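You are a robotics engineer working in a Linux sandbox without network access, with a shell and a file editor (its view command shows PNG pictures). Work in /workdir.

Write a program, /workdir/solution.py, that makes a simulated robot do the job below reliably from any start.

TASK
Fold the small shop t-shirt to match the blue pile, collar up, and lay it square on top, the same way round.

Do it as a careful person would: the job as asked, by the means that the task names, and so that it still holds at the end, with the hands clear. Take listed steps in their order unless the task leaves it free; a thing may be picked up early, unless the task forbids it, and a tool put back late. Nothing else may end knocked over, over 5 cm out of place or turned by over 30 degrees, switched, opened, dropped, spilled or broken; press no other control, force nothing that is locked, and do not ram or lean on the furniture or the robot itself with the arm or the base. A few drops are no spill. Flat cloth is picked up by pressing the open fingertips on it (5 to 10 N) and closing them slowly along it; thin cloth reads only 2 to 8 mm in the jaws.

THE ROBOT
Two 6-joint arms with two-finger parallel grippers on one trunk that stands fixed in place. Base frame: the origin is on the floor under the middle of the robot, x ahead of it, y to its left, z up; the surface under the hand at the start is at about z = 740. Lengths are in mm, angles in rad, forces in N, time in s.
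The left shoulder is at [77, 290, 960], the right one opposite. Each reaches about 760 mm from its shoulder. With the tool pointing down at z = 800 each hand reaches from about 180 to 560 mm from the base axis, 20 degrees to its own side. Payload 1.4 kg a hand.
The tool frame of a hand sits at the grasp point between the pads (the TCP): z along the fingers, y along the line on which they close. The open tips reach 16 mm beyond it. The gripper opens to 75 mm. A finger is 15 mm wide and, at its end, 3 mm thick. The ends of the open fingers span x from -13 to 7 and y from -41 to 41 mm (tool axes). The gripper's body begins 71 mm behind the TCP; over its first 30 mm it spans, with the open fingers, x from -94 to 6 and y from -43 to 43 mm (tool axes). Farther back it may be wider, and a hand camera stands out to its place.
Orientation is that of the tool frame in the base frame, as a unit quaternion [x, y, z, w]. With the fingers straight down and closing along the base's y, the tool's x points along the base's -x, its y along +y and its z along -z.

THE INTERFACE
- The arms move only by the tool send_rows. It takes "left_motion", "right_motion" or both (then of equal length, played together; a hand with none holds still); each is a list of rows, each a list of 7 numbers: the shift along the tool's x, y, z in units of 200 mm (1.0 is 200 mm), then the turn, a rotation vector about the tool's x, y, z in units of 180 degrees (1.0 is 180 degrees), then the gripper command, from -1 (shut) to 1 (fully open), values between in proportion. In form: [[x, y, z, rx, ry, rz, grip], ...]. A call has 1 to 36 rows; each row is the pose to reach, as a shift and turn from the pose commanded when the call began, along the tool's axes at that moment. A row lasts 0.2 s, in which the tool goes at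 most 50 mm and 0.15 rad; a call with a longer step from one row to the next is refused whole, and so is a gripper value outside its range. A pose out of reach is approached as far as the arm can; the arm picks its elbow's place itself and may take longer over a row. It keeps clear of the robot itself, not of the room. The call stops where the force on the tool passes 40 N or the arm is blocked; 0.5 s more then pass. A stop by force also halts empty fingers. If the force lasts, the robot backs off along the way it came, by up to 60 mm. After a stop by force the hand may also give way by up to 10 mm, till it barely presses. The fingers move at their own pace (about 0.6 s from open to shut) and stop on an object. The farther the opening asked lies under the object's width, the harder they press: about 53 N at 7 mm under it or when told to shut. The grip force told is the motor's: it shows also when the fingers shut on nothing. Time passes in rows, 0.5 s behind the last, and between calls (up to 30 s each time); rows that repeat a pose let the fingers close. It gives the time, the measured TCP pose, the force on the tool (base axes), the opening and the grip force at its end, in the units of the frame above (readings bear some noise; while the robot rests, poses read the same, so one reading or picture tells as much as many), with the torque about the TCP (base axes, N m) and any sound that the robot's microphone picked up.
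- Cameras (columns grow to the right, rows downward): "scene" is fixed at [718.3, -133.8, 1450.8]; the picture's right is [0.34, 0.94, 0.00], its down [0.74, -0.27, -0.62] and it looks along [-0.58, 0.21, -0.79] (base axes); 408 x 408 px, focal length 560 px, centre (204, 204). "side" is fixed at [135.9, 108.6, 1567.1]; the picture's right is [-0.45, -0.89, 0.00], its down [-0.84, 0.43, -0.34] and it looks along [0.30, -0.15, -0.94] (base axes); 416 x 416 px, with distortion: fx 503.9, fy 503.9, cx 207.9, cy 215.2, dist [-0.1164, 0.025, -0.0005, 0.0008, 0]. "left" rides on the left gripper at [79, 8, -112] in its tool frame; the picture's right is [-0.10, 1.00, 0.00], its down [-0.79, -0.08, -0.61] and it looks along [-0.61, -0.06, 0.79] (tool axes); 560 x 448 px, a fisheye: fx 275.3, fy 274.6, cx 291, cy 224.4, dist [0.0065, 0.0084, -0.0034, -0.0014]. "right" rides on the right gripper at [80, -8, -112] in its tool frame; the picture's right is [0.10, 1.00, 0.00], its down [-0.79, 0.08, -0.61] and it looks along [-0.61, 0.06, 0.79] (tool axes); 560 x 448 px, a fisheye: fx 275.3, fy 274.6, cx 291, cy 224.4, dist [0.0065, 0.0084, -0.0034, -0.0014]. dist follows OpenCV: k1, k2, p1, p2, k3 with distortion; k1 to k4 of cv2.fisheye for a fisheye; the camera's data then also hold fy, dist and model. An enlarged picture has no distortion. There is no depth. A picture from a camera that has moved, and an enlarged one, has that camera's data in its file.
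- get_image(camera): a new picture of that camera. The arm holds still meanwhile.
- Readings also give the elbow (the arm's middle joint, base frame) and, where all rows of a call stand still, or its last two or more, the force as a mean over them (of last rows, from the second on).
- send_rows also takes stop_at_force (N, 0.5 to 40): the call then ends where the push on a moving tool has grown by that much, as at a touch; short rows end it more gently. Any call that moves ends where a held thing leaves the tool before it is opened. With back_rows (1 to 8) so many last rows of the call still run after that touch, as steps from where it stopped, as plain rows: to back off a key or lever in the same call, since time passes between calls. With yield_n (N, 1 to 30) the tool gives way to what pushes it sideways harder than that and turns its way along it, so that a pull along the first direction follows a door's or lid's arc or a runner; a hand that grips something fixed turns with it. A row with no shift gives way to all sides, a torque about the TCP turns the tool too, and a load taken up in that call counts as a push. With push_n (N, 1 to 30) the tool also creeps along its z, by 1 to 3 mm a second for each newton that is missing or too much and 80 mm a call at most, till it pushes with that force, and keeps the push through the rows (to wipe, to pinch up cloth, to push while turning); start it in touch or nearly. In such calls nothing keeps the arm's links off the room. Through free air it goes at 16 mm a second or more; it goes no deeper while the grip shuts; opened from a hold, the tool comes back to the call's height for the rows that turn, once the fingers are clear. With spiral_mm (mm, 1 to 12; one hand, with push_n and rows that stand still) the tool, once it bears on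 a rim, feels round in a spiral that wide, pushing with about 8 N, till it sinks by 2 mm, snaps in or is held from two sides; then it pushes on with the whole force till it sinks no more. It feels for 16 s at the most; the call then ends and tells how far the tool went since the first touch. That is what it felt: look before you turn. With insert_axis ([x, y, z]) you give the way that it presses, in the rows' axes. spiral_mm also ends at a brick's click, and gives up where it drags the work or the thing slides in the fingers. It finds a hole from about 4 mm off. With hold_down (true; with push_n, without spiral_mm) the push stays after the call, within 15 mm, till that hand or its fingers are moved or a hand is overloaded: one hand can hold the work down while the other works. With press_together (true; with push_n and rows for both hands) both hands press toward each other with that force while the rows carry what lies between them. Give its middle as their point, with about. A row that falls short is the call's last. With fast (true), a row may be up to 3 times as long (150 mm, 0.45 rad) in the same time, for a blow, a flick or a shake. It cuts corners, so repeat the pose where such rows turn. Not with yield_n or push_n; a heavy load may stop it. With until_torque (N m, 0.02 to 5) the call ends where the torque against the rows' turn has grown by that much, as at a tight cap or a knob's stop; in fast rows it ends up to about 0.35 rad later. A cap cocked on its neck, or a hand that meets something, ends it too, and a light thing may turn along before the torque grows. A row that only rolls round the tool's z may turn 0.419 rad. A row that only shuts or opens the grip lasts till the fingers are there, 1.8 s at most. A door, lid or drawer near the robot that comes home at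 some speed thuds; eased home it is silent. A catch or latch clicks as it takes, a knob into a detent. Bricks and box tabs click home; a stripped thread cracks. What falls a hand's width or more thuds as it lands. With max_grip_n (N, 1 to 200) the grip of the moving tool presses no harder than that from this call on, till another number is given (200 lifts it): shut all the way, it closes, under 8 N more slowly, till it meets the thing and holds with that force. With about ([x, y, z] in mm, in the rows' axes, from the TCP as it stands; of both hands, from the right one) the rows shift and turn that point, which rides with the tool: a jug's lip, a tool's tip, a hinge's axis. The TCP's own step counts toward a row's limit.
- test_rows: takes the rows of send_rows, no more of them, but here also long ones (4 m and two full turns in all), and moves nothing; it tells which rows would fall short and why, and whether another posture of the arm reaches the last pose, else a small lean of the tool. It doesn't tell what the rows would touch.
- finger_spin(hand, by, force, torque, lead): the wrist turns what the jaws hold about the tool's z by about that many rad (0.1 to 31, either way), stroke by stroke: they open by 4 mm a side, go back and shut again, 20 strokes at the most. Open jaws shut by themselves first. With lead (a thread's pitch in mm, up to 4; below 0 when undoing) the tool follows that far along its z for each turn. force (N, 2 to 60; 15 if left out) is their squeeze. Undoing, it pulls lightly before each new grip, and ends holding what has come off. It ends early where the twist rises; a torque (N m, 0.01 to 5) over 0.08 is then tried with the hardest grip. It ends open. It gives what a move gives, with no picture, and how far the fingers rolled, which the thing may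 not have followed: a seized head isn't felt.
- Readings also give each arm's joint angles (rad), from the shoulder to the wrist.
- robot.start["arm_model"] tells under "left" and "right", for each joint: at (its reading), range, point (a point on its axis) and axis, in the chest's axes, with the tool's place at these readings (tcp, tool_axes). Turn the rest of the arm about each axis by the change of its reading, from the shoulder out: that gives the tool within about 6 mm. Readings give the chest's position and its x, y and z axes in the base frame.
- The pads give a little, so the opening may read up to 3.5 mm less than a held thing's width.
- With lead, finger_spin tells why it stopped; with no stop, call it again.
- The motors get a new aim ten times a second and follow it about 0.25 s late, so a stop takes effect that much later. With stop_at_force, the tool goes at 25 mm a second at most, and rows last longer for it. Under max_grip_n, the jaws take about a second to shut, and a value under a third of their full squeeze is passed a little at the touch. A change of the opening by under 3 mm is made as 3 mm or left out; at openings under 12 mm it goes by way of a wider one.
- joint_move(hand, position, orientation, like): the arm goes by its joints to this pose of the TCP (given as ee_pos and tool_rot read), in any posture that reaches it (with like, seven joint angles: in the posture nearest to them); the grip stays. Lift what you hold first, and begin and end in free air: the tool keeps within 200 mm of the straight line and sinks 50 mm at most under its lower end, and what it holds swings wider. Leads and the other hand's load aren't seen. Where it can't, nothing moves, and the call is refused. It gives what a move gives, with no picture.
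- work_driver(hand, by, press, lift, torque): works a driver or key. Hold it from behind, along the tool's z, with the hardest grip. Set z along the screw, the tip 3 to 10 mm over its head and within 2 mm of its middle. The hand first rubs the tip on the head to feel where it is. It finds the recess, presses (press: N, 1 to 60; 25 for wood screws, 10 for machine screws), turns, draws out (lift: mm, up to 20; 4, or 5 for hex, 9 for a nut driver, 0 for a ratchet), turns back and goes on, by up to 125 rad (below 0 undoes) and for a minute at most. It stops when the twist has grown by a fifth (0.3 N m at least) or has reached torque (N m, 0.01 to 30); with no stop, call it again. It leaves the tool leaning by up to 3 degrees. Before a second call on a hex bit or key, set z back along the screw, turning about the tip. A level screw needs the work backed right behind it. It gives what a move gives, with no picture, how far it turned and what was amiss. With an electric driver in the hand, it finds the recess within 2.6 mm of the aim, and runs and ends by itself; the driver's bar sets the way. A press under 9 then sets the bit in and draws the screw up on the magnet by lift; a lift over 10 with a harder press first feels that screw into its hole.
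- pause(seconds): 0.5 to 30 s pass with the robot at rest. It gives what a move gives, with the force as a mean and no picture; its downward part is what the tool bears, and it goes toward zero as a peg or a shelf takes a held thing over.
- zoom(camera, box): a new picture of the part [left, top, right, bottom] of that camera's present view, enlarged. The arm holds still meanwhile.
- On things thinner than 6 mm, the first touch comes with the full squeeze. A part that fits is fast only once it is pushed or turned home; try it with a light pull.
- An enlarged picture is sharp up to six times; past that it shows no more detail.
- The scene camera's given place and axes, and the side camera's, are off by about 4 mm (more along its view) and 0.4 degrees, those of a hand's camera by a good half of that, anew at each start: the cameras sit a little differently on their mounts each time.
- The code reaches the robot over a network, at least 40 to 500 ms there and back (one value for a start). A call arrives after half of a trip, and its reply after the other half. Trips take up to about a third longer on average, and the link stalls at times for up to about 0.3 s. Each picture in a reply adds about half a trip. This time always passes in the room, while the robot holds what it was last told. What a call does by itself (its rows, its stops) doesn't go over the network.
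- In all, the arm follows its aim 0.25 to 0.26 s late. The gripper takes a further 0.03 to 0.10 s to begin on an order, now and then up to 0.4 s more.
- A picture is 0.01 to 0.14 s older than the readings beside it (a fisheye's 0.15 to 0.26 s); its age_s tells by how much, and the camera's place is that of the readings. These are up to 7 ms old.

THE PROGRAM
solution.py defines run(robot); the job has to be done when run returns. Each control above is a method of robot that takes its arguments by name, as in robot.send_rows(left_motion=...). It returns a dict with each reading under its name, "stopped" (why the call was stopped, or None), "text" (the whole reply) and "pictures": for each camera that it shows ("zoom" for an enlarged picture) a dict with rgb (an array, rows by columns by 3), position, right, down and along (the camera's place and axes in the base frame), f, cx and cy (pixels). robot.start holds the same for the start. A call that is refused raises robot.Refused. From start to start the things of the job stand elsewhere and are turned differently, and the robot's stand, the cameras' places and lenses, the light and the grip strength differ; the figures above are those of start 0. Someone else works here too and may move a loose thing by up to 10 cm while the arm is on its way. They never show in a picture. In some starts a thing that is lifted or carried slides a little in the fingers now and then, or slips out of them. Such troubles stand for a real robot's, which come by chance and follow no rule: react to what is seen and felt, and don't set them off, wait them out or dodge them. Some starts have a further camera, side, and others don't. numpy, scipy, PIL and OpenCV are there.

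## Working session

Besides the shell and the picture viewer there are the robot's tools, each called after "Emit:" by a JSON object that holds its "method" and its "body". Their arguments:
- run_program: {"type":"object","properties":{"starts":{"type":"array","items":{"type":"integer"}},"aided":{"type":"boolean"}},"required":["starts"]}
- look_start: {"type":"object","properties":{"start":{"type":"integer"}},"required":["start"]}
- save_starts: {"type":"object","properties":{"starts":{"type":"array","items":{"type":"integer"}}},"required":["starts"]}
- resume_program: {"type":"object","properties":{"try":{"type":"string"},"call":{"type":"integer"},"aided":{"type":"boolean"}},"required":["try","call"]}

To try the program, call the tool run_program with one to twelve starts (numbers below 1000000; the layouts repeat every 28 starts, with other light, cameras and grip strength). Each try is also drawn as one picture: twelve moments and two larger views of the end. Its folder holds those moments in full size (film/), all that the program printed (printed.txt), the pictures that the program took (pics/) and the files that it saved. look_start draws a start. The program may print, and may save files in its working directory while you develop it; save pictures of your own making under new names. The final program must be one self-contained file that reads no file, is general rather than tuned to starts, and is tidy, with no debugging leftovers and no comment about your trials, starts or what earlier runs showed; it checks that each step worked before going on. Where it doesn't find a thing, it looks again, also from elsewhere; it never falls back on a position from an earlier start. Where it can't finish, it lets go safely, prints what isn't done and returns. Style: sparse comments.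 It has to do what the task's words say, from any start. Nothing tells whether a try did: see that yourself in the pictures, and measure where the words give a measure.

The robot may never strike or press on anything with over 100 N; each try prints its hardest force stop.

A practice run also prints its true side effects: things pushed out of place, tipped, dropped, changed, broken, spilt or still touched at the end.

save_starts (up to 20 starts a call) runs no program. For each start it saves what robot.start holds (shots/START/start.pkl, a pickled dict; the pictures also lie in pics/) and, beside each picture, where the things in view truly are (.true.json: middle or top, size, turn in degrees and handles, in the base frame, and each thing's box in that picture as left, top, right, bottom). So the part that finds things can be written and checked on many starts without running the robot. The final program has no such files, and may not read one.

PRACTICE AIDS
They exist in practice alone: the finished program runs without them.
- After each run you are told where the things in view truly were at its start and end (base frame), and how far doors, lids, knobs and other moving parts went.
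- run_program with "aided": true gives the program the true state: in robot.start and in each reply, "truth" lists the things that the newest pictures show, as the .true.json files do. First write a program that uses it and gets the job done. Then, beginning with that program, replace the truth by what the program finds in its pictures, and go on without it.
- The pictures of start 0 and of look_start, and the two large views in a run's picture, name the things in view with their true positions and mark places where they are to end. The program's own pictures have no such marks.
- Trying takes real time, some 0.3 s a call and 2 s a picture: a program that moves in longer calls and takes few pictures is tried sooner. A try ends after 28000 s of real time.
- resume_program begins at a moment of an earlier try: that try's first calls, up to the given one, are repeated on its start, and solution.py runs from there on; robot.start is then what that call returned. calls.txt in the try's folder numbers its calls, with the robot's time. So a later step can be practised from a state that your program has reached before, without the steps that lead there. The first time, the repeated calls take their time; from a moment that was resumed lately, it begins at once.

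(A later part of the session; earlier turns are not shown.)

```bash
cd /workdir; cat src/a_base.py src/b_view.py
```

```text
"""Fold a t-shirt that lies face down and lay it square on the pile of folded ones."""
from functools import partial

import cv2
import numpy as np
from scipy.spatial.transform import Rotation

HANDS = ("left", "right")
SIDE = {"left": 1, "right": -1}
TABLE = 740.0
CLOTH = TABLE + 2
UP = np.array([0.0, 0.0, 1.0])
TIP = np.array([-2.0, 0.0, 16.0])
JOINTS = [0, 1, 3, 4, 5, 6]
STRAIGHTEST_ELBOW = 0.7


class Failed(Exception):
    """The job cannot go on."""


class Missed(Failed):
    """A step went amiss and may be tried again."""


def turn(vector):
    return cv2.Rodrigues(np.asarray(vector, float))[0]


def turn_between(a, b):
    return Rotation.from_matrix(b @ a.T).as_rotvec()


def skew(v):
    return np.array([[0, -v[2], v[1]], [v[2], 0, -v[0]], [-v[1], v[0], 0]])


def unit(v):
    return np.asarray(v, float) / (np.linalg.norm(v) + 1e-12)


def heading(v):
    return np.degrees(np.arctan2(v[1], v[0]))


def wrap(angle, period=360):
    return (angle + period / 2) % period - period / 2


def spin(angle):
    c, s = np.cos(np.radians(angle)), np.sin(np.radians(angle))
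    return np.array([[c, -s], [s, c]])


def toward(angle):
    return np.append(spin(angle)[:, 0], 0)


def at_height(p, z):
    return np.array([p[0], p[1], z], float)


def attitude(yaw, tilt=0.0, roll=0.0, lean=0.0):
    """Fingers down, tilted toward the heading yaw and leaning to its left; unrolled, they close across it."""
    R = Rotation.from_euler("ZYZ", [yaw, -tilt, roll], degrees=True).as_matrix() @ np.diag([-1.0, 1, -1])
    return R @ turn([-np.radians(lean), 0, 0])


def sideways(hand, yaw, inward, lean=0.0):
    """Fingers closing along the heading yaw and leaning that way, tilted toward the other hand's side."""
    return attitude(yaw - 90 * SIDE[hand], inward, lean=lean * SIDE[hand])


def blend(a, b, t):
    return turn(turn_between(a, b) * t) @ a


class Frame:
    """A place on the table: u runs toward the collar, v to the left of it."""

    def __init__(self, origin, angle):
        self.origin, self.angle = np.array(origin[:2], float), float(angle)

    def __call__(self, u, v, z=CLOTH):
        return at_height(self.origin + spin(self.angle) @ [u, v], z)

    def place(self, points):
        return self.origin + points @ spin(self.angle).T

    def local(self, points):
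        return (np.asarray(points)[..., :2] - self.origin) @ spin(self.angle)


class Arm:
    """Kinematics, and a linear model of how the true hand differs from the one that is read."""

    # joint offsets, tool mount, sag of the pitch joints, base mount
    PRIOR = np.array([0.008, 0.012, 0.025, 0.05, 0.035, 0.05] + [0.03] * 3 + [3] * 3 + [0.02] * 3 + [0.005] * 3 + [5] * 3)

    def __init__(self, name, start):
        model = start["arm_model"][name]
        chest, axes = np.array(start["chest position"]), np.array(start["chest axes"]).T
        self.at = np.array(model["at"])[JOINTS]
        self.low, self.high = np.array(model["range"])[JOINTS].T + [[0.06], [-0.06]]
        self.low[2] = STRAIGHTEST_ELBOW
        self.points = chest + np.array(model["point"])[JOINTS] @ axes.T
        self.axes = np.array([unit(axes @ model["axis"][j]) for j in JOINTS])
        self.tcp = chest + axes @ model["tcp"]
        self.tool = Rotation.from_matrix(axes @ np.array(model["tool_axes"]).T).as_matrix()
        self.base = self.points[0][:2]
        self.error = np.zeros(len(self.PRIOR))

    def forward(self, q):
        """The TCP and its attitude as read, their Jacobian, and a point on each joint's axis."""
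        R, t, points, axes = np.eye(3), np.zeros(3), [], []
        for point, axis, angle in zip(self.points, self.axes, q - self.at):
            points.append(R @ point + t)
            axes.append(R @ axis)
            step = turn(axis * angle)
            t, R = t + R @ (point - step @ point), R @ step
        P, points, axes = R @ self.tcp + t, np.array(points), np.array(axes)
        return P, R @ self.tool, np.vstack([axes.T, np.cross(axes, P - points).T]), points

    def basis(self, P, R, J, points):
        """The turn and shift at the TCP that each error term causes."""
        outward = unit(at_height(points[3] - points[0], 0))
        masses = [(points[2], 0.8), (points[3], 0.7), ((P + points[4]) / 2, 1.0)]
        load = [sum(m * (p - points[k + 1]) @ outward for p, m in masses[k:]) / 1000 for k in range(3)]
        tool, mount = np.zeros((6, 6)), np.eye(6)
        tool[:3, :3] = tool[3:, 3:] = R
        mount[3:, :3] = -skew(P - points[0])
        return np.hstack([J, tool, J[:, 1:4] * load, mount])

    def tip(self, q):
        """The true place and attitude of the fingertips, and their Jacobian."""
        P, R, J, points = self.forward(q)
        twist = self.basis(P, R, J, points) @ self.error
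        R = turn(twist[:3]) @ R
        return P + twist[3:] + R @ TIP, R, np.vstack([J[:3], J[3:] - skew(R @ TIP) @ J[:3]])

    def solve(self, tip, R, q=None):
        """Joint angles that bring the fingertips to tip, in the attitude R or the nearest to it."""
        if q is None:
            q = np.array([np.radians(self.bearing(tip)) * self.axes[0][2], 0.6, 1.7, 0.6, np.pi / 2, 0])
        weight = np.array([15.0] * 3 + [1] * 3)
        for _ in range(40):
            p, r, J = self.tip(q)
            miss, J = np.r_[turn_between(r, R), tip - p] * weight, J * weight[:, None]
            for _ in range(3):
                step = np.linalg.solve(J.T @ J + 10 * np.eye(6), J.T @ miss)
                blocked = (q <= self.low) & (step < 0) | (q >= self.high) & (step > 0)
                if not blocked.any():
                    break
                J[:, blocked] = 0
            q = np.clip(q + step * 0.4 / max(0.4, np.abs(step).max()), self.low, self.high)
            if np.abs(step).max() < 2e-3:
                break
        return q

    def strain(self, tip, R):
        """How far a pose lies out of reach, in degrees plus millimetres."""
        p, r, _ = self.tip(self.solve(tip, R))
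        return np.linalg.norm(p - tip) + np.degrees(np.linalg.norm(turn_between(r, R)))

    def stance(self, tip, yaw):
        """The most upright attitude that reaches the tip; close to the trunk it tilts back, to keep the camera off it."""
        beyond = tip + 15 * toward(self.bearing(tip)) + 15 * UP
        tilts = range(-15 if tip[0] < 330 else 0, 42, 3)
        return attitude(yaw, next((t for t in tilts if self.strain(beyond, attitude(yaw, t)) < 1.5), 42))

    def bearing(self, p):
        return heading(p[:2] - self.base)

    def distance(self, p):
        return np.linalg.norm(p[:2] - self.base)


class View:
    """A picture, its camera's pose, and which of its pixels show cloth or table."""

    def __init__(self, picture, arm=None, q=None, extra=np.zeros(6)):
        self.picture, self.arm = picture, arm
        self.given = np.array(picture["position"], float), np.c_[picture["right"], picture["down"], picture["along"]]
        self.pivot, self.basis = self.given[0], None
        if arm:
            self.pivot, self.basis = arm.forward(q)[0], arm.basis(*arm.forward(q))
        self.extra = extra
        self.update()
        rgb = cv2.GaussianBlur(picture["rgb"].astype(np.float32), (0, 0), 0.8)
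        self.blueness = (rgb[..., 2] - rgb[..., 0]) / (rgb.sum(2) + 15)
        self.blue = cv2.morphologyEx(np.uint8(self.blueness > 0.11), cv2.MORPH_OPEN, np.ones((3, 3), np.uint8))
        self.wood = np.uint8(self.blueness < -0.12)
        self.border = self.edges()
        red = rgb[..., 0] / (np.median(rgb[..., 0][self.blue > 0]) + 1 if self.blue.any() else 255)
        self.pale = np.uint8((red > 2) & (self.wood == 0))

    def update(self):
        twist = self.extra + (self.basis @ self.arm.error if self.arm else 0)
        R = turn(twist[:3])
        self.position, self.axes = self.pivot + twist[3:] + R @ (self.given[0] - self.pivot), R @ self.given[1]

    def project(self, points):
        c = self.picture
        x, y, z = np.moveaxis((np.asarray(points, float) - self.position) @ self.axes, -1, 0)
        k = c.get("dist")
        if c.get("model") == "fisheye":
            r = np.hypot(x, y) + 1e-9
            t = np.arctan2(r, z)
            gain = t * np.polyval([*k[3::-1], 1], t * t) / r
            a, b, seen = x * gain, y * gain, t < 1.05
        else:
            a, b = x / np.maximum(z, 1e-3), y / np.maximum(z, 1e-3)
            r2 = a * a + b * b
            seen = (z > 0) & (r2 < 1.2)
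            if k is not None:
                gain = np.polyval([k[4], k[1], k[0], 1], r2)
                a, b = (a * gain + 2 * k[2] * a * b + k[3] * (r2 + 2 * a * a),
                        b * gain + 2 * k[3] * a * b + k[2] * (r2 + 2 * b * b))
        return np.where(seen, c["cx"] + c["f"] * a, -99), np.where(seen, c["cy"] + c.get("fy", c["f"]) * b, -99)

    def rays(self, pixels):
        c = self.picture
        p = (pixels - [c["cx"], c["cy"]]) / [c["f"], c.get("fy", c["f"])]
        k = c.get("dist")
        if c.get("model") == "fisheye":
            t = r = np.linalg.norm(p, axis=1) + 1e-9
            for _ in range(5):
                t = r / np.polyval([*k[3::-1], 1], t * t)
            return np.c_[p * (np.sin(t) / r)[:, None], np.cos(t)]
        if k is not None and len(p):
            p = cv2.undistortPoints(p[:, None], np.eye(3), np.array(k, float))[:, 0]
        d = np.c_[p, np.ones(len(p))]
        return d / np.linalg.norm(d, axis=1)[:, None]

    def on_plane(self, rays, z):
        d = rays @ self.axes.T
        return self.position + d * ((z - self.position[2]) / np.minimum(d[:, 2], -0.05))[:, None]

    def sample(self, image, points):
        u, v = self.project(points)
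        return cv2.remap(image, np.float32(u - 0.5), np.float32(v - 0.5), cv2.INTER_LINEAR)

    def edges(self):
        """Rays to the border between cloth and table, and to points just outside it."""
        s, kernel = self.blueness, np.ones((7, 7), np.uint8)
        near = (cv2.dilate(self.blue, kernel) & cv2.dilate(self.wood, kernel)).astype(bool)
        slope = np.dstack(np.gradient(cv2.GaussianBlur(s, (0, 0), 1.5))[::-1])
        pixels, outward = [], []
        for dx, dy in ((1, 0), (0, 1)):
            a, b = s[:-1, :-1], s[dy:s.shape[0] - 1 + dy, dx:s.shape[1] - 1 + dx]
            y, x = np.nonzero((a * b < 0) & near[:-1, :-1])
            pixels.append(np.c_[x, y] + 0.5 + np.outer(a[y, x] / (a[y, x] - b[y, x]), [dx, dy]))
            outward.append(-slope[y, x])
        pixels, outward = np.vstack(pixels)[::2], np.vstack(outward)[::2]
        outward /= np.linalg.norm(outward, axis=1)[:, None] + 1e-9
        return self.rays(pixels), self.rays(pixels + outward[:, ::-1] * [1, -1])

    def ground_edges(self, z):
        """Border points on the plane z, their outward normals, the slope of the sight along these, and a pixel's size."""
        rays, along = self.border
        points = self.on_plane(rays, z)
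        tangent = (self.on_plane(along, z) - points)[:, :2]
        normals = tangent[:, ::-1] * [1, -1] / (np.linalg.norm(tangent, axis=1)[:, None] + 1e-9)
        sight = points - self.position
        slope = -(sight[:, :2] * normals).sum(1) / sight[:, 2]
        return points, normals, slope, np.linalg.norm(sight, axis=1) / self.picture["f"] * np.hypot(1, slope)


class Map:
    """The plane z from above, as the votes of several views: above 0 cloth, below 0 table."""

    LOW, HIGH = np.array([60.0, -900.0]), np.array([960.0, 900.0])

    def __init__(self, views, z, cell, ignore=None):
        self.cell = cell
        x, y = np.meshgrid(*[np.arange(a, b, cell) for a, b in zip(self.LOW, self.HIGH)], indexing="ij")
        self.points = np.dstack([x, y, np.full(x.shape, z)])
        self.votes, total = np.zeros(x.shape), np.zeros(x.shape)
        for view in views:
            sight = self.points - view.position
            weight = sight[..., 2] ** 2 / (sight ** 2).sum(2) ** 2 * view.picture["f"] ** 2
            vote = view.sample(np.float32(view.blue) - view.wood, self.points)
            self.votes += weight * vote
            total += weight * np.abs(vote)
        self.votes /= total + 1e-3
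        if ignore is not None:
            self.votes[self.inside(ignore)] = 0

    def inside(self, polygon):
        return filled((polygon - self.LOW) / self.cell, self.votes.shape) > 0

    def agreement(self, polygon, spot, radius):
        """How well the votes along the polygon's border, near the spot, bear it out, from -1 to 1."""
        inside = self.inside(polygon)
        band = cv2.morphologyEx(np.uint8(inside), cv2.MORPH_GRADIENT, np.ones((int(35 / self.cell) * 2 + 1,) * 2, np.uint8))
        votes = (self.votes * (2 * inside - 1))[(band > 0) & (np.linalg.norm(self.points[..., :2] - spot[:2], axis=2) < radius)]
        return votes.sum() / (np.abs(votes).sum() + 20)

    def search(self, polygon, angles):
        """The frame in which the polygon matches the cloth best, and how well, from -1 to 1."""
        middle = (polygon.min(0) + polygon.max(0)) / 2
        half = int((np.linalg.norm(polygon - middle, axis=1).max() + 40) / self.cell)
        best = None, -1
        for angle in angles:
            shape = filled((polygon - middle) @ spin(angle).T / self.cell + half, (2 * half + 1,) * 2)
            kernel = np.float32(2 * shape) - cv2.dilate(shape, np.ones((int(40 / self.cell) * 2 + 1,) * 2, np.uint8))
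            score = cv2.filter2D(self.votes, -1, kernel / np.abs(kernel).sum(), borderType=cv2.BORDER_CONSTANT)
            i = np.unravel_index(score.argmax(), score.shape)
            if score[i] > best[1]:
                best = Frame(Frame(self.points[i], angle)(*-middle), angle), score[i]
        return best


class Edges:
    """The border of cloth in several views, taken as a roll of this radius that lies at height z."""

    def __init__(self, views, z=CLOTH, radius=0.0, least_slope=-2.5, spot=np.zeros(2), within=np.inf):
        points, normals, slope, blur = (np.concatenate(part) for part in zip(*(v.ground_edges(z + radius) for v in views)))
        keep = (slope > least_slope) & (slope < 2.5) & (blur < 8) & (np.linalg.norm(points[:, :2] - spot[:2], axis=1) < within)
        self.points = (points[:, :2] - normals * (radius * (np.hypot(1, slope) - 1))[:, None])[keep]
        self.normals, self.blur = normals[keep], np.hypot(blur, radius * slope)[keep]

    def fit(self, shape, frame, spread, size=(), size_spread=(), gates=(14, 10, 7, 5, 3, 3)):
        """Refine the frame and the size parameters of the polygon shape(*size)."""
        def polygon(x):
            return Frame(x[:2], x[2]).place(shape(*x[3:]))
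        start, prior = np.r_[frame.origin, frame.angle, size], np.r_[spread, spread, spread / 2, size_spread]
        x = start
        for gate in gates:
            k, t, distance, facing = nearest_sides(self.points, self.normals, polygon(x))
            scale = np.hypot(gate, self.blur)
            weight = (distance < 4 * scale) / (1 + (distance / scale) ** 2) / (5 * scale) ** 2
            misses = np.array([((self.points - p[k] - t[:, None] * (np.roll(p, -1, 0) - p)[k]) * facing).sum(1)
                               for p in map(polygon, np.vstack([x, x + 0.1 * np.eye(len(x))]))])
            J = (misses[1:] - misses[0]) / 0.1
            x = x - np.linalg.solve(J * weight @ J.T + np.diag(prior ** -2.0), J * weight @ misses[0] + (x - start) / prior ** 2)
        return Frame(x[:2], x[2]), x[3:]

    def reach(self, frame, span, near, far):
        """How far along u the border that faces that way lies, between near and far, for v within span."""
        u, v = frame.local(self.points).T
        keep = (self.normals @ spin(frame.angle)[:, 0] > 0.5) & (u > near) & (u < far) & (v > min(span)) & (v < max(span))
        if keep.sum() < 5:
            return None
        order = np.argsort(u[keep])
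        weight = np.cumsum(self.blur[keep][order] ** -2.0)
        return u[keep][order][np.searchsorted(weight, weight[-1] / 2)]


class Shirt:
    """The outline of the flat shirt, from the hem's corner round to the middle of the neck."""

    TYPICAL = np.array([(0, 182), (294, 183), (279, 219), (383, 283), (452, 168), (490, 70), (503, 56), (490, 35), (485, 0)], float)

    def __init__(self, frame):
        self.frame, self.half = frame, self.TYPICAL.copy()

    def outline(self):
        return joined(self.half, self.half)


def print_place(views, frame, z):
    """Where the print lies on a folded shirt, in its frame; None if there is none to be seen."""
    grid = np.dstack(np.meshgrid(np.arange(-92, 93, 4.0), np.arange(-92, 93, 4.0)))
    points = np.dstack([frame.place(grid), np.full(grid.shape[:2], z)])
    pale, blue = (sum(v.sample(np.float32(getattr(v, kind)), points) for v in views) for kind in ("pale", "blue"))
    marked = pale > 0.4 * np.maximum(pale + blue, 1)
    return grid[marked].mean(0) if marked.sum() > 15 else None


def joined(left, right):
    return np.vstack([left, right[-2::-1] * [1, -1]])


def rectangle(length, width):
    return np.array([(-1, 1), (1, 1), (1, -1), (-1, -1)]) * [length / 2, width / 2]


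def filled(polygon, shape):
    return cv2.fillPoly(np.zeros(shape, np.uint8), [np.int32(polygon[:, ::-1].round())], 1)


def nearest_sides(points, normals, polygon):
    """For each point the nearest side that faces its way: index, fraction along, distance, normal."""
    sides = np.roll(polygon, -1, 0) - polygon
    facing = sides[:, ::-1] * [-1, 1] / np.linalg.norm(sides, axis=1)[:, None]
    offset = points[:, None] - polygon
    t = np.clip((offset * sides).sum(2) / (sides ** 2).sum(1), 0, 1)
    distance = np.linalg.norm(offset - t[..., None] * sides, axis=2) + 1e3 * (normals @ facing.T < 0.6)
    k = distance.argmin(1)
    rows = np.arange(len(k))
    return k, t[rows, k], distance[rows, k], facing[k]


def calibrate(shirt, views, arms):
    """Fit the shirt's place and shape and the errors of arms and cameras to the outlines seen."""
    n, m = len(shirt.half), len(Arm.PRIOR)
    first_view = 5 + 2 * n + 2 * m
    free = np.full((n, 2), 4.0)
    free[0, 0] = free[-1, 1] = 0.01
    prior = np.r_[500, 500, 1, 0.05, 0.05, free.ravel(), Arm.PRIOR, Arm.PRIOR,
                  np.concatenate([[0.005] * 3 + [1.5] * 3 if v.arm else [0.005] * 3 + [3] * 3 for v in views])]
    x, guess = np.zeros(len(prior)), shirt.frame
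    vertex = np.r_[np.arange(n), np.arange(n - 2, -1, -1)]
    mirror = np.c_[np.ones(2 * n - 1), np.where(np.arange(2 * n - 1) < n, 1, -1)]
    slots = {arm: slice(5 + 2 * n + i * m, 5 + 2 * n + (i + 1) * m) for i, arm in enumerate(arms.values())}
    for gate in (40, 30, 20, 12, 8, 5, 3, 2, 2, 2, None):
        shirt.frame = Frame(guess.origin + x[:2], guess.angle + np.degrees(x[2]))
        shirt.half = Shirt.TYPICAL * (1 + x[3:5]) + x[5:5 + 2 * n].reshape(n, 2)
        for arm, slot in slots.items():
            arm.error = x[slot].copy()
        for i, view in enumerate(views):
            view.extra = x[first_view + 6 * i:first_view + 6 * i + 6].copy()
            view.update()
        if gate is None:
            return shirt
        H, g = np.diag(prior ** -2.0), -x / prior ** 2
        polygon, R = shirt.outline(), spin(shirt.frame.angle)
        for i, view in enumerate(views):
            points, normals, _, blur = view.ground_edges(CLOTH)
            local = shirt.frame.local(points)
            k, t, distance, facing = nearest_sides(local, normals @ R, polygon)
            miss = ((local - polygon[k]) * facing).sum(1)
            J = np.zeros((len(k), len(x)))
            normal = facing @ R.T
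            J[:, :2], J[:, 2] = -normal, local[:, 1] * facing[:, 0] - local[:, 0] * facing[:, 1]
            for end, share in ((k, 1 - t), ((k + 1) % len(polygon), t)):
                pull = -facing * mirror[end] * share[:, None]
                J[:, 3:5] += pull * Shirt.TYPICAL[vertex[end]]
                for axis in (0, 1):
                    J[np.arange(len(k)), 5 + 2 * vertex[end] + axis] += pull[:, axis]
            sight = points - view.position
            push = np.c_[normal, -(sight[:, :2] * normal).sum(1) / sight[:, 2]]
            twist = np.c_[np.cross(points - view.pivot, push), push]
            J[:, first_view + 6 * i:first_view + 6 * i + 6] = twist
            if view.arm:
                J[:, slots[view.arm]] = twist @ view.basis
            scale = np.hypot(gate, blur)
            weight = (distance < 4 * scale) / (1 + (distance / scale) ** 2) / (5 * scale) ** 2
            H, g = H + J.T @ (J * weight[:, None]), g - J.T @ (weight * miss)
        x = x + np.linalg.solve(H, g)
```

```bash
cd /workdir; cat src/c_hands.py
```

```text
class Hands:
    """Moves both hands; a waypoint is the true place of the fingertips, their attitude and the opening."""

    def __init__(self, robot):
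        self.robot, self.state = robot, robot.start
        self.arms = {h: Arm(h, robot.start) for h in HANDS}
        self.command = {h: self.joints(h) for h in HANDS}
        self.goal = dict(self.command)
        self.opening = {h: self.width(h) for h in HANDS}

    def joints(self, hand):
        return np.array(self.state[hand + "_joint angles"])[JOINTS]

    def tip(self, hand):
        return self.arms[hand].tip(self.joints(hand))[:2]

    def aim(self, hand):
        return self.arms[hand].tip(self.goal[hand])[:2]

    def width(self, hand):
        return self.state[hand + "_width"]

    def push(self, hand):
        return self.state[hand + "_contact_force"][2]

    def view(self, camera, extra=np.zeros(6)):
        picture = self.robot.get_image(camera=camera)["pictures"][camera]
        return View(picture, self.arms[camera], self.joints(camera)) if camera in HANDS else View(picture, extra=extra)

    def send(self, rows, **options):
        """Play rows of (joint angles, opening); False if they were cut short."""
        for first in range(0, len(next(iter(rows.values()))), 36):
            part = {h: r[first:first + 36] for h, r in rows.items()}
            motions = {}
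            for hand, steps in part.items():
                P, R = self.arms[hand].forward(self.command[hand])[:2]
                poses = [(*self.arms[hand].forward(q)[:2], w) for q, w in steps]
                motions[hand + "_motion"] = [
                    np.r_[R.T @ (p - P) / 200, R.T @ turn_between(R, r) / np.pi, np.clip(w / 37.5 - 1, -1, 1)].tolist()
                    for p, r, w in poses]
            self.state = self.robot.send_rows(**motions, **options)
            cut = self.state["stopped"] or "out of reach" in self.state["text"]
            for hand, steps in part.items():
                self.command[hand], self.opening[hand] = steps[-1]
                if cut:
                    self.command[hand] = self.goal[hand] = self.joints(hand)
            if cut:
                return False
        return True

    def follow(self, paths, speed=200, rest=0, **options):
        """Each hand passes its waypoints on straight lines, in step with the other."""
        rows = {h: [(self.command[h], self.opening[h])] for h in paths}
        for points in zip(*paths.values()):
            legs = {h: self.leg(self.arms[h], rows[h][-1], *point) for h, point in zip(paths, points)}
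            for hand, steps in self.paced(legs, speed).items():
                rows[hand] += steps
        self.goal.update({h: r[-1][0] for h, r in rows.items()})
        return self.send({h: r[1:] + r[-1:] * rest for h, r in rows.items()}, **options)

    @staticmethod
    def leg(arm, start, tip, R, opening=None):
        (q0, w0), q1 = start, arm.solve(np.array(tip, float), R)
        a, b, w1 = arm.tip(q0)[0], arm.tip(q1)[0], w0 if opening is None else opening

        def at(t):
            q = q0 + (q1 - q0) * t
            return arm.solve(a + (b - a) * t, arm.tip(q)[1], q), w0 + (w1 - w0) * t
        return at, np.linalg.norm(b - a), np.abs(q1 - q0)[3:].max()

    def paced(self, legs, speed):
        n = int(max(max(length / (0.2 * speed), swing / 0.1) for _, length, swing in legs.values())) + 1
        while True:
            rows = {h: [leg[0](t) for t in np.linspace(0, 1, n + 1)] for h, leg in legs.items()}
            excess = 0
            for hand, steps in rows.items():
                poses = [self.arms[hand].forward(q)[:2] for q, _ in steps]
                for (p, r), (P, R) in zip(poses, poses[1:]):
                    excess = max(excess, np.linalg.norm(P - p) / 42, np.linalg.norm(turn_between(r, R)) / 0.125)
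            if excess <= 1:
                return {h: r[1:] for h, r in rows.items()}
            if n > 150:
                raise Failed("an arm has no smooth way to its goal")
            n = int(n * excess) + 1

    def go(self, goals, speed=200, rest=0):
        return self.follow({h: [g] for h, g in goals.items()}, speed, rest)

    def settle(self, hands, tolerance=2.5, rounds=2):
        """Make up for the joints' friction."""
        for _ in range(rounds):
            off = [h for h in hands if np.linalg.norm(self.aim(h)[0] - self.tip(h)[0]) > tolerance]
            if off:
                self.send({h: [(self.command[h] + np.clip(self.goal[h] - self.joints(h), -0.03, 0.03), self.opening[h])] for h in off})

    def shifted(self, hand, shift, swing=np.zeros(3)):
        """The present command, with the fingertips moved by shift and turned by swing."""
        arm = self.arms[hand]
        p, R, _ = arm.tip(self.command[hand])
        return arm.solve(p + shift, turn(swing) @ R, self.command[hand])

    def give(self, hand):
        """How far the command lies under the fingertips."""
        return self.tip(hand)[0][2] - self.arms[hand].tip(self.command[hand])[0][2]

    def press(self, hands, force, first=14, deepest=22):
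        """Sink in steps till each hand bears on what lies under it, by its force or by how far the arm has given way."""
        step = dict.fromkeys(hands, first)
        for _ in range(9):
            if not self.send({h: [(self.shifted(h, -UP * d * t), self.opening[h]) for t in (0.5, 1)] for h, d in step.items()}):
                break
            step = {h: np.clip(1.5 * (force - self.push(h)), 4, 9) for h in hands
                    if self.give(h) < (deepest if self.push(h) < force - 0.7 else 9)}
            if not step:
                return
        raise Missed("the fingers did not come to rest on the cloth")

    def close(self, hands, drift=np.zeros(3)):
        """Shut the fingers slowly; True if each hand then holds something."""
        shares = np.minimum(np.arange(1, 9) / 6, 1)
        if not self.send({h: [(self.shifted(h, drift * t), self.opening[h] * (1 - t)) for t in shares] for h in hands}):
            self.send({h: [(self.shifted(h, -5 * UP), 0)] * 3 for h in hands})
        return self.holding(hands)

    def holding(self, hands):
        return all(self.width(h) > 0.4 for h in hands)

    def slide(self, paths, force):
        """Lead hands that press on the cloth through their waypoints, keeping up their push, and lift them."""
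        for points in zip(*[path + path[-1:] for path in paths.values()]):
            rows = {}
            for hand, (p, R) in zip(paths, points):
                miss = at_height(p - self.tip(hand)[0], 0)
                step = unit(miss) * min(np.linalg.norm(miss), 60) + UP * np.clip(1.3 * (self.push(hand) - force), self.give(hand) - 26, 5).clip(-5, 5)
                swing = turn_between(self.arms[hand].tip(self.command[hand])[1], R)
                swing *= min(1, 0.45 / (np.linalg.norm(swing) + 1e-9))
                rows[hand] = [(self.shifted(hand, step * t, swing * t), self.opening[hand]) for t in (0.25, 0.5, 0.75, 1)]
            if not self.send(rows):
                break
        ends = {h: self.tip(h) for h in paths}
        self.follow({h: [(p - self.give(h) * UP, R), (at_height(p, 850), R)] for h, (p, R) in ends.items()})

    def rise(self, hands, z):
        low = [h for h in hands if self.aim(h)[0][2] < z - 5]
        if low:
            self.go({h: (at_height(self.aim(h)[0], z), self.aim(h)[1]) for h in low})
```

```bash
cd /workdir; cat src/d_job.py
```

```text
# Half the shirt's outline with the hem's corner folded in, and with the whole side folded in.
TUCKED = np.array([(0, 98), (277, 152), (257, 186), (350, 265), (440, 164), (490, 70), (503, 56), (490, 35), (485, 0)], float)
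STRIP = np.array([(0, 100), (250, 105), (470, 105), (490, 70), (503, 56), (490, 35), (485, 0)], float)
FOLDED = (226, 204)
PILE_TOP = TABLE + 41
# A towed packet pivots about a point this far behind its middle.
AXLE = 62

T = dict(corner=(25, 168), corner_to=(25, 48), sleeve=(347, 249), sleeve_to=(378, -35), sleeve_apex=110, sleeve_yaw=25,
         shoulder=452, span=62, inset=8, land=40, sweep=33, spot=0, hook=0,
         climb=880, beyond=-3, drop=((130, 876, 12), (85, 872, 10), (28, 830, 5)), last=(19, 5), depth=30)


def strip(left, right):
    """The outline of the shirt with both sides folded in, to these distances from its middle."""
    sides = (STRIP[:, 1] > 90)[:, None] * [0, 1]
    return joined(STRIP + sides * (left - 105), STRIP + sides * (right - 105))


class Job:
    """The steps of the job; self.shirt is the frame at the hem's middle, self.packet that of the folded shirt."""

    def __init__(self, robot):
        self.hands = Hands(robot)
        self.arms = self.hands.arms
        self.mounts = {camera: np.zeros(6) for camera in robot.start["pictures"] if camera not in HANDS}
        self.halves = self.shirt = self.packet = self.size = self.pile = self.nearest = self.hem = None

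    def outline(self):
        return joined(self.halves["left"], self.halves["right"])

    def glance(self, *hands):
        return [self.hands.view(h) for h in hands] + [self.hands.view(*mount) for mount in self.mounts.items()]

    def lookout(self, hand, centre, side=None, height=935):
        arm = self.arms[hand]
        p = at_height(centre, 0) + 150 * toward(90 * SIDE[hand] if side is None else side)
        p = at_height(arm.base, height) + toward(arm.bearing(p)) * np.clip(arm.distance(p), 260, 440)
        yaw = arm.bearing(p) + np.clip(wrap(heading(centre[:2] - p[:2]) - arm.bearing(p)), -105, 105)
        return p, attitude(yaw), 75

    def look(self, centre):
        self.hands.rise(HANDS, 850)
        self.hands.go({h: self.lookout(h, centre) for h in HANDS}, 240, rest=1)
        return self.glance(*HANDS)

    def rest(self, hand):
        return np.array([320, 430 * SIDE[hand], 930]), attitude(-30 * SIDE[hand]), 75

    def alone(self, hand, goal, rest=0):
        """Move one hand to its goal and the other out of its way."""
        self.hands.rise(HANDS, 830)
        self.hands.go({h: goal if h == hand else self.rest(h) for h in HANDS}, 240, rest)

    def search(self, outline, guess, turns=24):
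        """Look for the cloth near its last place, then round it: its rough frame, and the views."""
        centre, views = guess(*(outline.min(0) + outline.max(0)) / 2), []
        for shift in ((0, 0, 0), (-80, 150, 0), (80, -150, 0)):
            views += self.look(centre + shift)
            chart = Map(views, CLOTH, 6, self.pile.place(rectangle(290, 270)))
            frame, score = chart.search(outline, guess.angle + np.arange(-turns, turns + 1, 4))
            if score > 0.4:
                return frame, views
        raise Failed("the shirt is not to be seen")

    def find_shirt(self):
        frame, views = self.search(self.outline(), self.shirt)
        self.shirt = Edges(views, radius=2).fit(self.outline, frame, 20)[0]

    def find_packet(self):
        frame, views = self.search(rectangle(*FOLDED), self.packet, 40)
        self.packet, self.size = Edges(views, radius=7, least_slope=-1).fit(rectangle, frame, 20, FOLDED, (20, 20))

    def refit(self, views, shape, frame, spot, within, radius=0, size=()):
        """The frame, and the size parameters of the outline shape(*size), as these views show them round the spot."""
        at = Frame(frame(*spot), frame.angle)
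        edges = Edges(views, radius=radius, spot=at.origin, within=within)
        at, size = edges.fit(lambda *s: shape(*s) - spot, at, 20, size, [15] * len(size))
        frame = Frame(at(-spot[0], -spot[1]), at.angle)
        if Map(views, CLOTH + radius, 5).agreement(frame.place(shape(*size)), at.origin, within) < 0.5:
            raise Missed("the shirt is not where it was")
        return frame, size

    def survey(self):
        """Find the shirt and the pile, and calibrate arms and cameras on the shirt's outline."""
        H = self.hands
        views = [H.view(h) for h in HANDS]
        for p, yaw, tilt, roll in (((480, 150, 900), -20, 15, 20), ((400, 300, 950), 90, 0, 0),
                                   ((420, 250, 955), -5, 10, -70), ((300, 400, 930), 20, 0, -60)):
            H.go({h: (np.array(p) * [1, SIDE[h], 1], attitude(yaw * SIDE[h], tilt, roll * SIDE[h]), 20) for h in HANDS}, 240, rest=1)
            views += [H.view(h) for h in HANDS]
        fixed = {camera: H.view(camera) for camera in self.mounts}
        views += fixed.values()
        frame, score = Map(views, CLOTH, 10).search(Shirt(None).outline(), range(-180, 180, 5))
        if score < 0.4:
            raise Missed("no flat shirt is to be seen")
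        shirt = calibrate(Shirt(frame), views, self.arms)
        self.mounts = {camera: view.extra for camera, view in fixed.items()}
        self.shirt, self.halves = shirt.frame, dict.fromkeys(HANDS, shirt.half)
        covered = self.shirt.place(self.outline())
        self.pile, score = Map(views, PILE_TOP - 6, 8, covered).search(rectangle(244, 215), range(-90, 90, 6))
        if score < 0.25:
            raise Missed("no pile is to be seen")
        self.nearest = covered[:, 0].min() - 20

    def push_along(self, hand, spot, shift):
        """Press on the cloth with open fingers and slide it."""
        H, arm = self.hands, self.arms[hand]
        yaw = arm.bearing(spot + shift / 2)
        R = arm.stance(spot, yaw)
        self.alone(hand, (spot + 110 * UP, R, 50))
        H.go({hand: (spot + 18 * UP, R)})
        H.press([hand], 5)
        way = np.linspace(spot, spot + shift, int(np.linalg.norm(shift) / 45) + 2)[1:]
        H.slide({hand: [(p, arm.stance(p, yaw)) for p in way]}, 5)

    def centre(self):
        """Bring the shirt to where both arms reach across it."""
        S, outline = self.shirt, self.outline()
        rim = S.place(np.concatenate([np.linspace(a, b, 8) for a, b in zip(outline, np.roll(outline, 1, 0))]))

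        def farthest(shift):
            return max(self.arms[h].distance(S(350, -30 * SIDE[h]) + shift) for h in HANDS)

        def gap(shift):
            return np.linalg.norm(np.maximum(np.abs(self.pile.local(rim + shift[:2])) - [122, 112], 0), axis=1).min()
        if farthest(np.zeros(3)) < 645:
            return
        room = max(rim[:, 0].min() - self.nearest, 0)
        shifts = [np.array([-dx, dy, 0.0]) for dx in (0, room / 2, room) for dy in range(-160, 161, 10)]
        shift = min((s for s in shifts if gap(s) >= min(25, gap(np.zeros(3)))),
                    key=lambda s: max(farthest(s), 600) + 0.15 * np.linalg.norm(s))
        if np.linalg.norm(shift) < 25:
            return
        hand = "left" if shift[1] > 0 else "right"
        self.push_along(hand, S(255, 0) + 125 * unit(shift), shift)
        self.shirt = Frame(S.origin + shift[:2], S.angle)
        self.find_shirt()

    def pinch(self, goals, force):
        H = self.hands
        H.go({h: (at_height(p - 4 * toward(self.arms[h].bearing(p)), TABLE + 20), R) for h, (p, R) in goals.items()})
        H.settle(goals, rounds=1)
        H.press(goals, force)
        if not H.close(goals):
            raise Missed("the fingers got no hold of the cloth")

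    def carry(self, paths, speed=120, rest=0):
        if not self.hands.follow(paths, speed, rest) or not self.hands.holding(paths):
            raise Missed("the cloth slipped from the fingers")

    def flip(self, hand, spot, target, apex, swing=0):
        """Pinch the flat shirt at the spot and lay that over onto the target."""
        H, arm, S = self.hands, self.arms[hand], self.shirt
        spot, target = (np.array(p) * [1, SIDE[hand]] for p in (spot, target))
        Ra = arm.stance(S(*spot), S.angle)
        self.alone(hand, (S(*spot, 850), Ra, 36))
        H.go({hand: (S(*spot, TABLE + 45), Ra)}, rest=1)
        a, b = self.refit([H.view(hand)], self.outline, S, spot, 120)[0](*spot), S(*target)
        if np.linalg.norm(a - S(*spot)) > 35:
            raise Missed("the shirt is not where it was")
        Rb = arm.stance(b, S.angle - swing * SIDE[hand])
        self.pinch({hand: (a, Ra)}, 7)
        clearance = np.clip((arm.distance(b) - 665) / 2, 0, 30)  # far out the hand lies so flat that its body nears the table
        self.carry({hand: [(at_height(a + (b - a) * (1 - np.cos(np.pi * t)) / 2, TABLE + 6 + clearance * t + apex * abs(np.sin(np.pi * t)) ** 1.3),
                            blend(Ra, Rb, t)) for t in np.arange(1, 9) / 8]})
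        p = H.aim(hand)[0]
        away = p + 25 * unit(b - a) + 8 * UP
        H.follow({hand: [(p, Rb, 40), (p + 8 * UP, Rb), (away, Rb), (at_height(away, 835), Rb)]}, 120)

    def fold_corner(self, hand):
        self.flip(hand, T["corner"], T["corner_to"], 45)
        self.halves[hand] = TUCKED

    def fold_sleeve(self, hand):
        self.flip(hand, T["sleeve"], T["sleeve_to"], T["sleeve_apex"], T["sleeve_yaw"])
        self.halves[hand] = STRIP
        self.find_shirt()

    def draw_near(self):
        """Slide the upper half toward the robot till both hands reach the shoulders from above."""
        self.hem = self.shirt.origin
        for _ in range(3):
            S = self.shirt

            def farthest(shift):
                return max(self.arms[h].distance(S(446, 84 * SIDE[h]) + shift) for h in HANDS)
            if farthest(np.zeros(3)) < 530:
                return
            shifts = [-length * toward(S.angle) for length in range(30, 260, 10)]
            shift = min(shifts, key=lambda s: max(farthest(s), 512) + 0.2 * np.linalg.norm(s))
            self.push_along("right", S(max(225, 290 - S.origin[0] - shift[0]), 0), shift)
            self.shirt = Frame(S.origin + shift[:2], S.angle)
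            self.find_shoulders()
        raise Failed("the shoulders stay out of reach")

    def find_shoulders(self):
        self.shirt = self.refit(self.look(self.shirt(400, 0)), strip, self.shirt, (420, 0), 170, 2, (105, 105))[0]

    def fold_down(self):
        """Lift the shoulders and lay them over onto the hem."""
        H, S = self.hands, self.shirt

        def both(F, u, z, lean, *opening):
            return {h: (F(u, apart * SIDE[h], TABLE + z), sideways(h, F.angle, 30, lean), *opening) for h in HANDS}

        def path(*points):
            return {h: [p[h] for p in points] for h in HANDS}
        H.rise(HANDS, 850)
        H.follow({h: [(S(430, 160 * SIDE[h], 880), sideways(h, S.angle, 30, 10), T["span"]),
                      (S(450, 88 * SIDE[h], 800), sideways(h, S.angle, 35))] for h in HANDS}, 200, rest=1)
        S, widths = self.refit([H.view(h) for h in HANDS], strip, S, (446, 0), 160, 2, (105, 105))
        self.pinch({h: (S(T["shoulder"], (width - T["inset"]) * SIDE[h]), sideways(h, S.angle, 35)) for h, width in zip(HANDS, widths)}, 8)
        apart, ahead = widths.mean() - T["inset"] + 2, heading(S(446, 0)[:2] - self.hem)
        F = Frame(self.hem + toward(ahead)[:2] * max(0, 248 + 1.6 * abs(ahead) - self.hem[0]), ahead)
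        u, land = F.local(S(T["shoulder"], 0))[0], T["land"]
        self.carry(path(both(F, u + 5, 60, 15), both(F, max(u + 20, (u + 310) / 2), 160, 25), both(F, 305, 270, 35),
                        both(F, 255, 243, 20)), rest=1)
        F = self.refit(self.glance(*HANDS), strip, F, (0, 0), 170, 2, (105, 105))[0]
        self.carry(path(both(F, 200, 218, 10), both(F, 150, 170, 5)), rest=1)
        F = self.refit(self.glance(*HANDS), strip, F, (0, 0), 170, 2, (105, 105))[0]
        self.carry(path(both(F, land + 62, 105, 0), both(F, land + 18, 50, 0), both(F, land, 18, 0)), rest=1)
        H.follow(path(both(F, land, 18, 0, 30), both(F, land - T["sweep"], 20, -5), both(F, land - T["sweep"] - 7, 110, -5)), 120)
        self.packet = Frame(F(108, 0), F.angle + 180)

    def find_pile(self):
        H, views = self.hands, []
        for side in (110, 180, -90):
            self.alone("right", self.lookout("right", self.pile(0, 0), side, 930), rest=1)
            views.append(H.view("right"))
        frame, score = Map(views, PILE_TOP - 6, 6, self.packet.place(rectangle(290, 270))).search(rectangle(244, 215), range(-90, 90, 4))
        edges = Edges(views, PILE_TOP - 15, 6, 0.2)
        frame = edges.fit(rectangle, frame, 30, FOLDED, (3, 3))[0]
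        mark = print_place(views, frame, PILE_TOP - 2)
        if score < 0.3 or mark is None:
            raise Missed("the pile is not to be seen")
        frame = Frame(frame.origin, frame.angle + 90 * round(wrap(heading(-mark)) / 90))
        self.pile = edges.fit(rectangle, frame, 30, FOLDED, (3, 3))[0]

    def tow(self, start):
        """The frames that the packet passes when towed by its right side from start onto the pile, and the cost of that way."""
        P, t, best = self.pile, np.linspace(0, 1, 25), None
        crab = np.degrees(np.arctan2(T["spot"], 85))
        a, b = start(0, 0)[:2] + AXLE * toward(start.angle + crab + 90)[:2], P(0, 0)[:2] + AXLE * toward(P.angle + crab + 90)[:2]
        edge = min(self.nearest, P.place(rectangle(*FOLDED))[:, 0].min() - 15)
        for share in (0.15, 0.25, 0.35, 0.5):
            span = np.linalg.norm(b - a)
            knots = np.array([a, a + 0.3 * span * toward(start.angle + crab - 90)[:2], b - share * span * toward(P.angle + crab - 90)[:2], b])
            axles = np.c_[(1 - t) ** 3, 3 * t * (1 - t) ** 2, 3 * t * t * (1 - t), t ** 3] @ knots
            angles = heading((np.c_[(1 - t) ** 2, 2 * t * (1 - t), t * t] @ np.diff(knots, axis=0)).T) + 90
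            way = [Frame(Frame(p, angle)(0, -AXLE), angle - crab) for p, angle in zip(axles, angles)]
            bend = np.abs(wrap(np.diff(angles))) / np.linalg.norm(np.diff(axles, axis=0), axis=1)
            over = max(edge - F.place(rectangle(*self.size))[:, 0].min() for F in way)
            far = max(self.arms["right"].distance(F(0, -85)) for F in way) - 570
            cost = (np.max(bend * (1 + t[1:])) / 0.3) ** 2 + (max(over, 0) / 15) ** 2 + (max(far, 0) / 15) ** 2
            if best is None or cost < best[1]:
                best = way, cost
        return best

    def turn_round(self):
        """Press on the packet with both hands and turn it, stroke by stroke, till it is set to be towed to the pile."""
        H = self.hands
        self.find_packet()
        y = max(self.pile.origin[1] + 450, -30)
        stages = [Frame((x, y), self.pile.angle + a) for x in (390, 410, 430) for a in range(-60, 61, 5)]
        stage = min(stages, key=lambda F: self.tow(F)[1])
        for _ in range(6):
            K = self.packet
            missing = wrap(stage.angle - K.angle)
            if abs(missing) < 14:
                return
            strokes = np.ceil(abs(missing) / 64)
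            by = missing / strokes + 8 * np.sign(missing)
            shift = (stage(0, 0) - K(0, 0)) / strokes
            shift = unit(shift) * min(np.linalg.norm(shift), 45)
            radius = min((self.size / 2 - 32) / np.abs(toward(90 - by / 2 - K.angle)[:2]).clip(0.01))

            def pose(hand, t, z):
                a = 90 + by * (t - 0.5)
                p = K(0, 0) + shift * t + SIDE[hand] * (radius + 5 * min(1, 3 * t)) * toward(a)
                return at_height(p, z), attitude(a - 90, 5, lean=-15 * SIDE[hand])
            H.follow({h: [(*pose(h, 0, 850), 0), pose(h, 0, TABLE + 28)] for h in HANDS})
            H.settle(HANDS, rounds=1)
            H.press(HANDS, 6)
            H.slide({h: [pose(h, t, CLOTH) for t in np.arange(1, 6) / 5] for h in HANDS}, 6)
            self.packet = Frame(K(0, 0) + shift, K.angle + missing / strokes)
            self.find_packet()
        raise Failed("the folded shirt does not turn")

    def stack(self):
        """Take the packet by its side and draw it up onto the pile."""
        H, hand = self.hands, "right"
        K, side = self.packet, -self.size[1] / 2

        def before(K, z):
            R = attitude(K.angle + 4, lean=30)
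            return K(T["spot"], side - 12, TABLE + z) + 25.5 * R[:, 1], R, 48
        self.alone(hand, before(K, 110))
        H.go({hand: before(K, 50)}, rest=1)
        self.packet = K = self.refit([H.view(hand)], lambda: rectangle(*self.size), K, (0, side), 170, 7)[0]
        H.go({hand: before(K, 12)})
        H.settle([hand], rounds=1)
        H.press([hand], 4.5, 10, 18)
        H.send({hand: [(H.shifted(hand, (T["depth"] * toward(K.angle + 90) + 2 * UP) * t), 48) for t in np.arange(1, 5) / 4]})
        if not H.close([hand], -9 * UP):
            raise Missed("the fingers got no hold of the folded shirt")
        P, way = self.pile, self.tow(K)[0]
        places = np.array([F(T["spot"], side + 18) for F in way])
        left = np.r_[np.cumsum(np.linalg.norm(np.diff(places, axis=0), axis=1)[::-1])[::-1], 0]
        profile = np.array([(0, PILE_TOP + T["last"][0], T["last"][1]), *T["drop"][::-1], (180, T["climb"], 15), (250, T["climb"] - 15, 22), (330, 800, 30)])

        def pose(back):
            z, lean = (np.interp(back, profile[:, 0], column) for column in profile.T[1:])
            x, y, angle = (np.interp(-back, -left, column) for column in (*places.T[:2], [F.angle for F in way]))
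            return np.array([x, y, z]) + T["beyond"] * toward(P.angle - 90) * max(0, 1 - back / 180) - T["hook"] * toward(P.angle) * np.interp(back, [0, 10, 60, 180], [0, 1, 1, 0]), attitude(angle, 8, lean=lean)
        self.carry({hand: [pose(back) for back in (*np.arange(left[0] - 15, 270, -50), 250)]}, rest=1)
        H.view(hand)
        self.carry({hand: [pose(back) for back in (215, 180, *profile[len(T['drop'])::-1, 0])]}, 100, rest=1)
        H.settle([hand], rounds=1)
        H.view(hand)
        p, R = H.tip(hand)
        away = p + 50 * toward(P.angle - 90)
        H.send({hand: [(H.command[hand], 30)] * 2})
        H.follow({hand: [(away, attitude(P.angle, 12)), (away + 90 * UP, attitude(P.angle, 12), 50)]}, 100)

    def check(self):
        for side in (-90, 180, 110):
            self.alone("right", self.lookout("right", self.pile(0, 0), side, 940), rest=1)
            self.hands.view("right")
        self.alone("right", (self.pile(40, 0, 985), attitude(self.pile.angle, -12), 75), rest=1)
        self.hands.view("right")

    def clear(self):
        """Let go and lift both hands."""
        H = self.hands
        H.send({h: [(H.command[h], max(H.opening[h], 40))] * 3 for h in HANDS})
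        H.rise(HANDS, 880)

    def steps(self):
        """Each step's name, the step, and how to get its bearings again after a miss."""
        sides = [(f"fold the {hand} {part} in", partial(step, hand), self.find_shirt)
                 for hand in HANDS[::-1] for part, step in (("side", self.fold_corner), ("sleeve", self.fold_sleeve))]
        return [("find the shirt and the pile", self.survey, lambda: None),
                ("bring the shirt into reach", self.centre, self.find_shirt),
                *sides,
                ("draw the shoulders near", self.draw_near, self.find_shirt),
                ("fold the shirt in half", self.fold_down, self.find_shoulders),
                ("find the pile's collar", self.find_pile, lambda: None),
                ("turn the shirt round", self.turn_round, lambda: None),
                ("lay it on the pile", self.stack, self.find_packet),
                ("check it", self.check, lambda: None)]

    def attempt(self, step, recover):
        for tried in range(3):
            try:
                if tried:
                    self.clear()
                    recover()
                return step()
            except Missed as miss:
                reason = miss
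        raise reason
```

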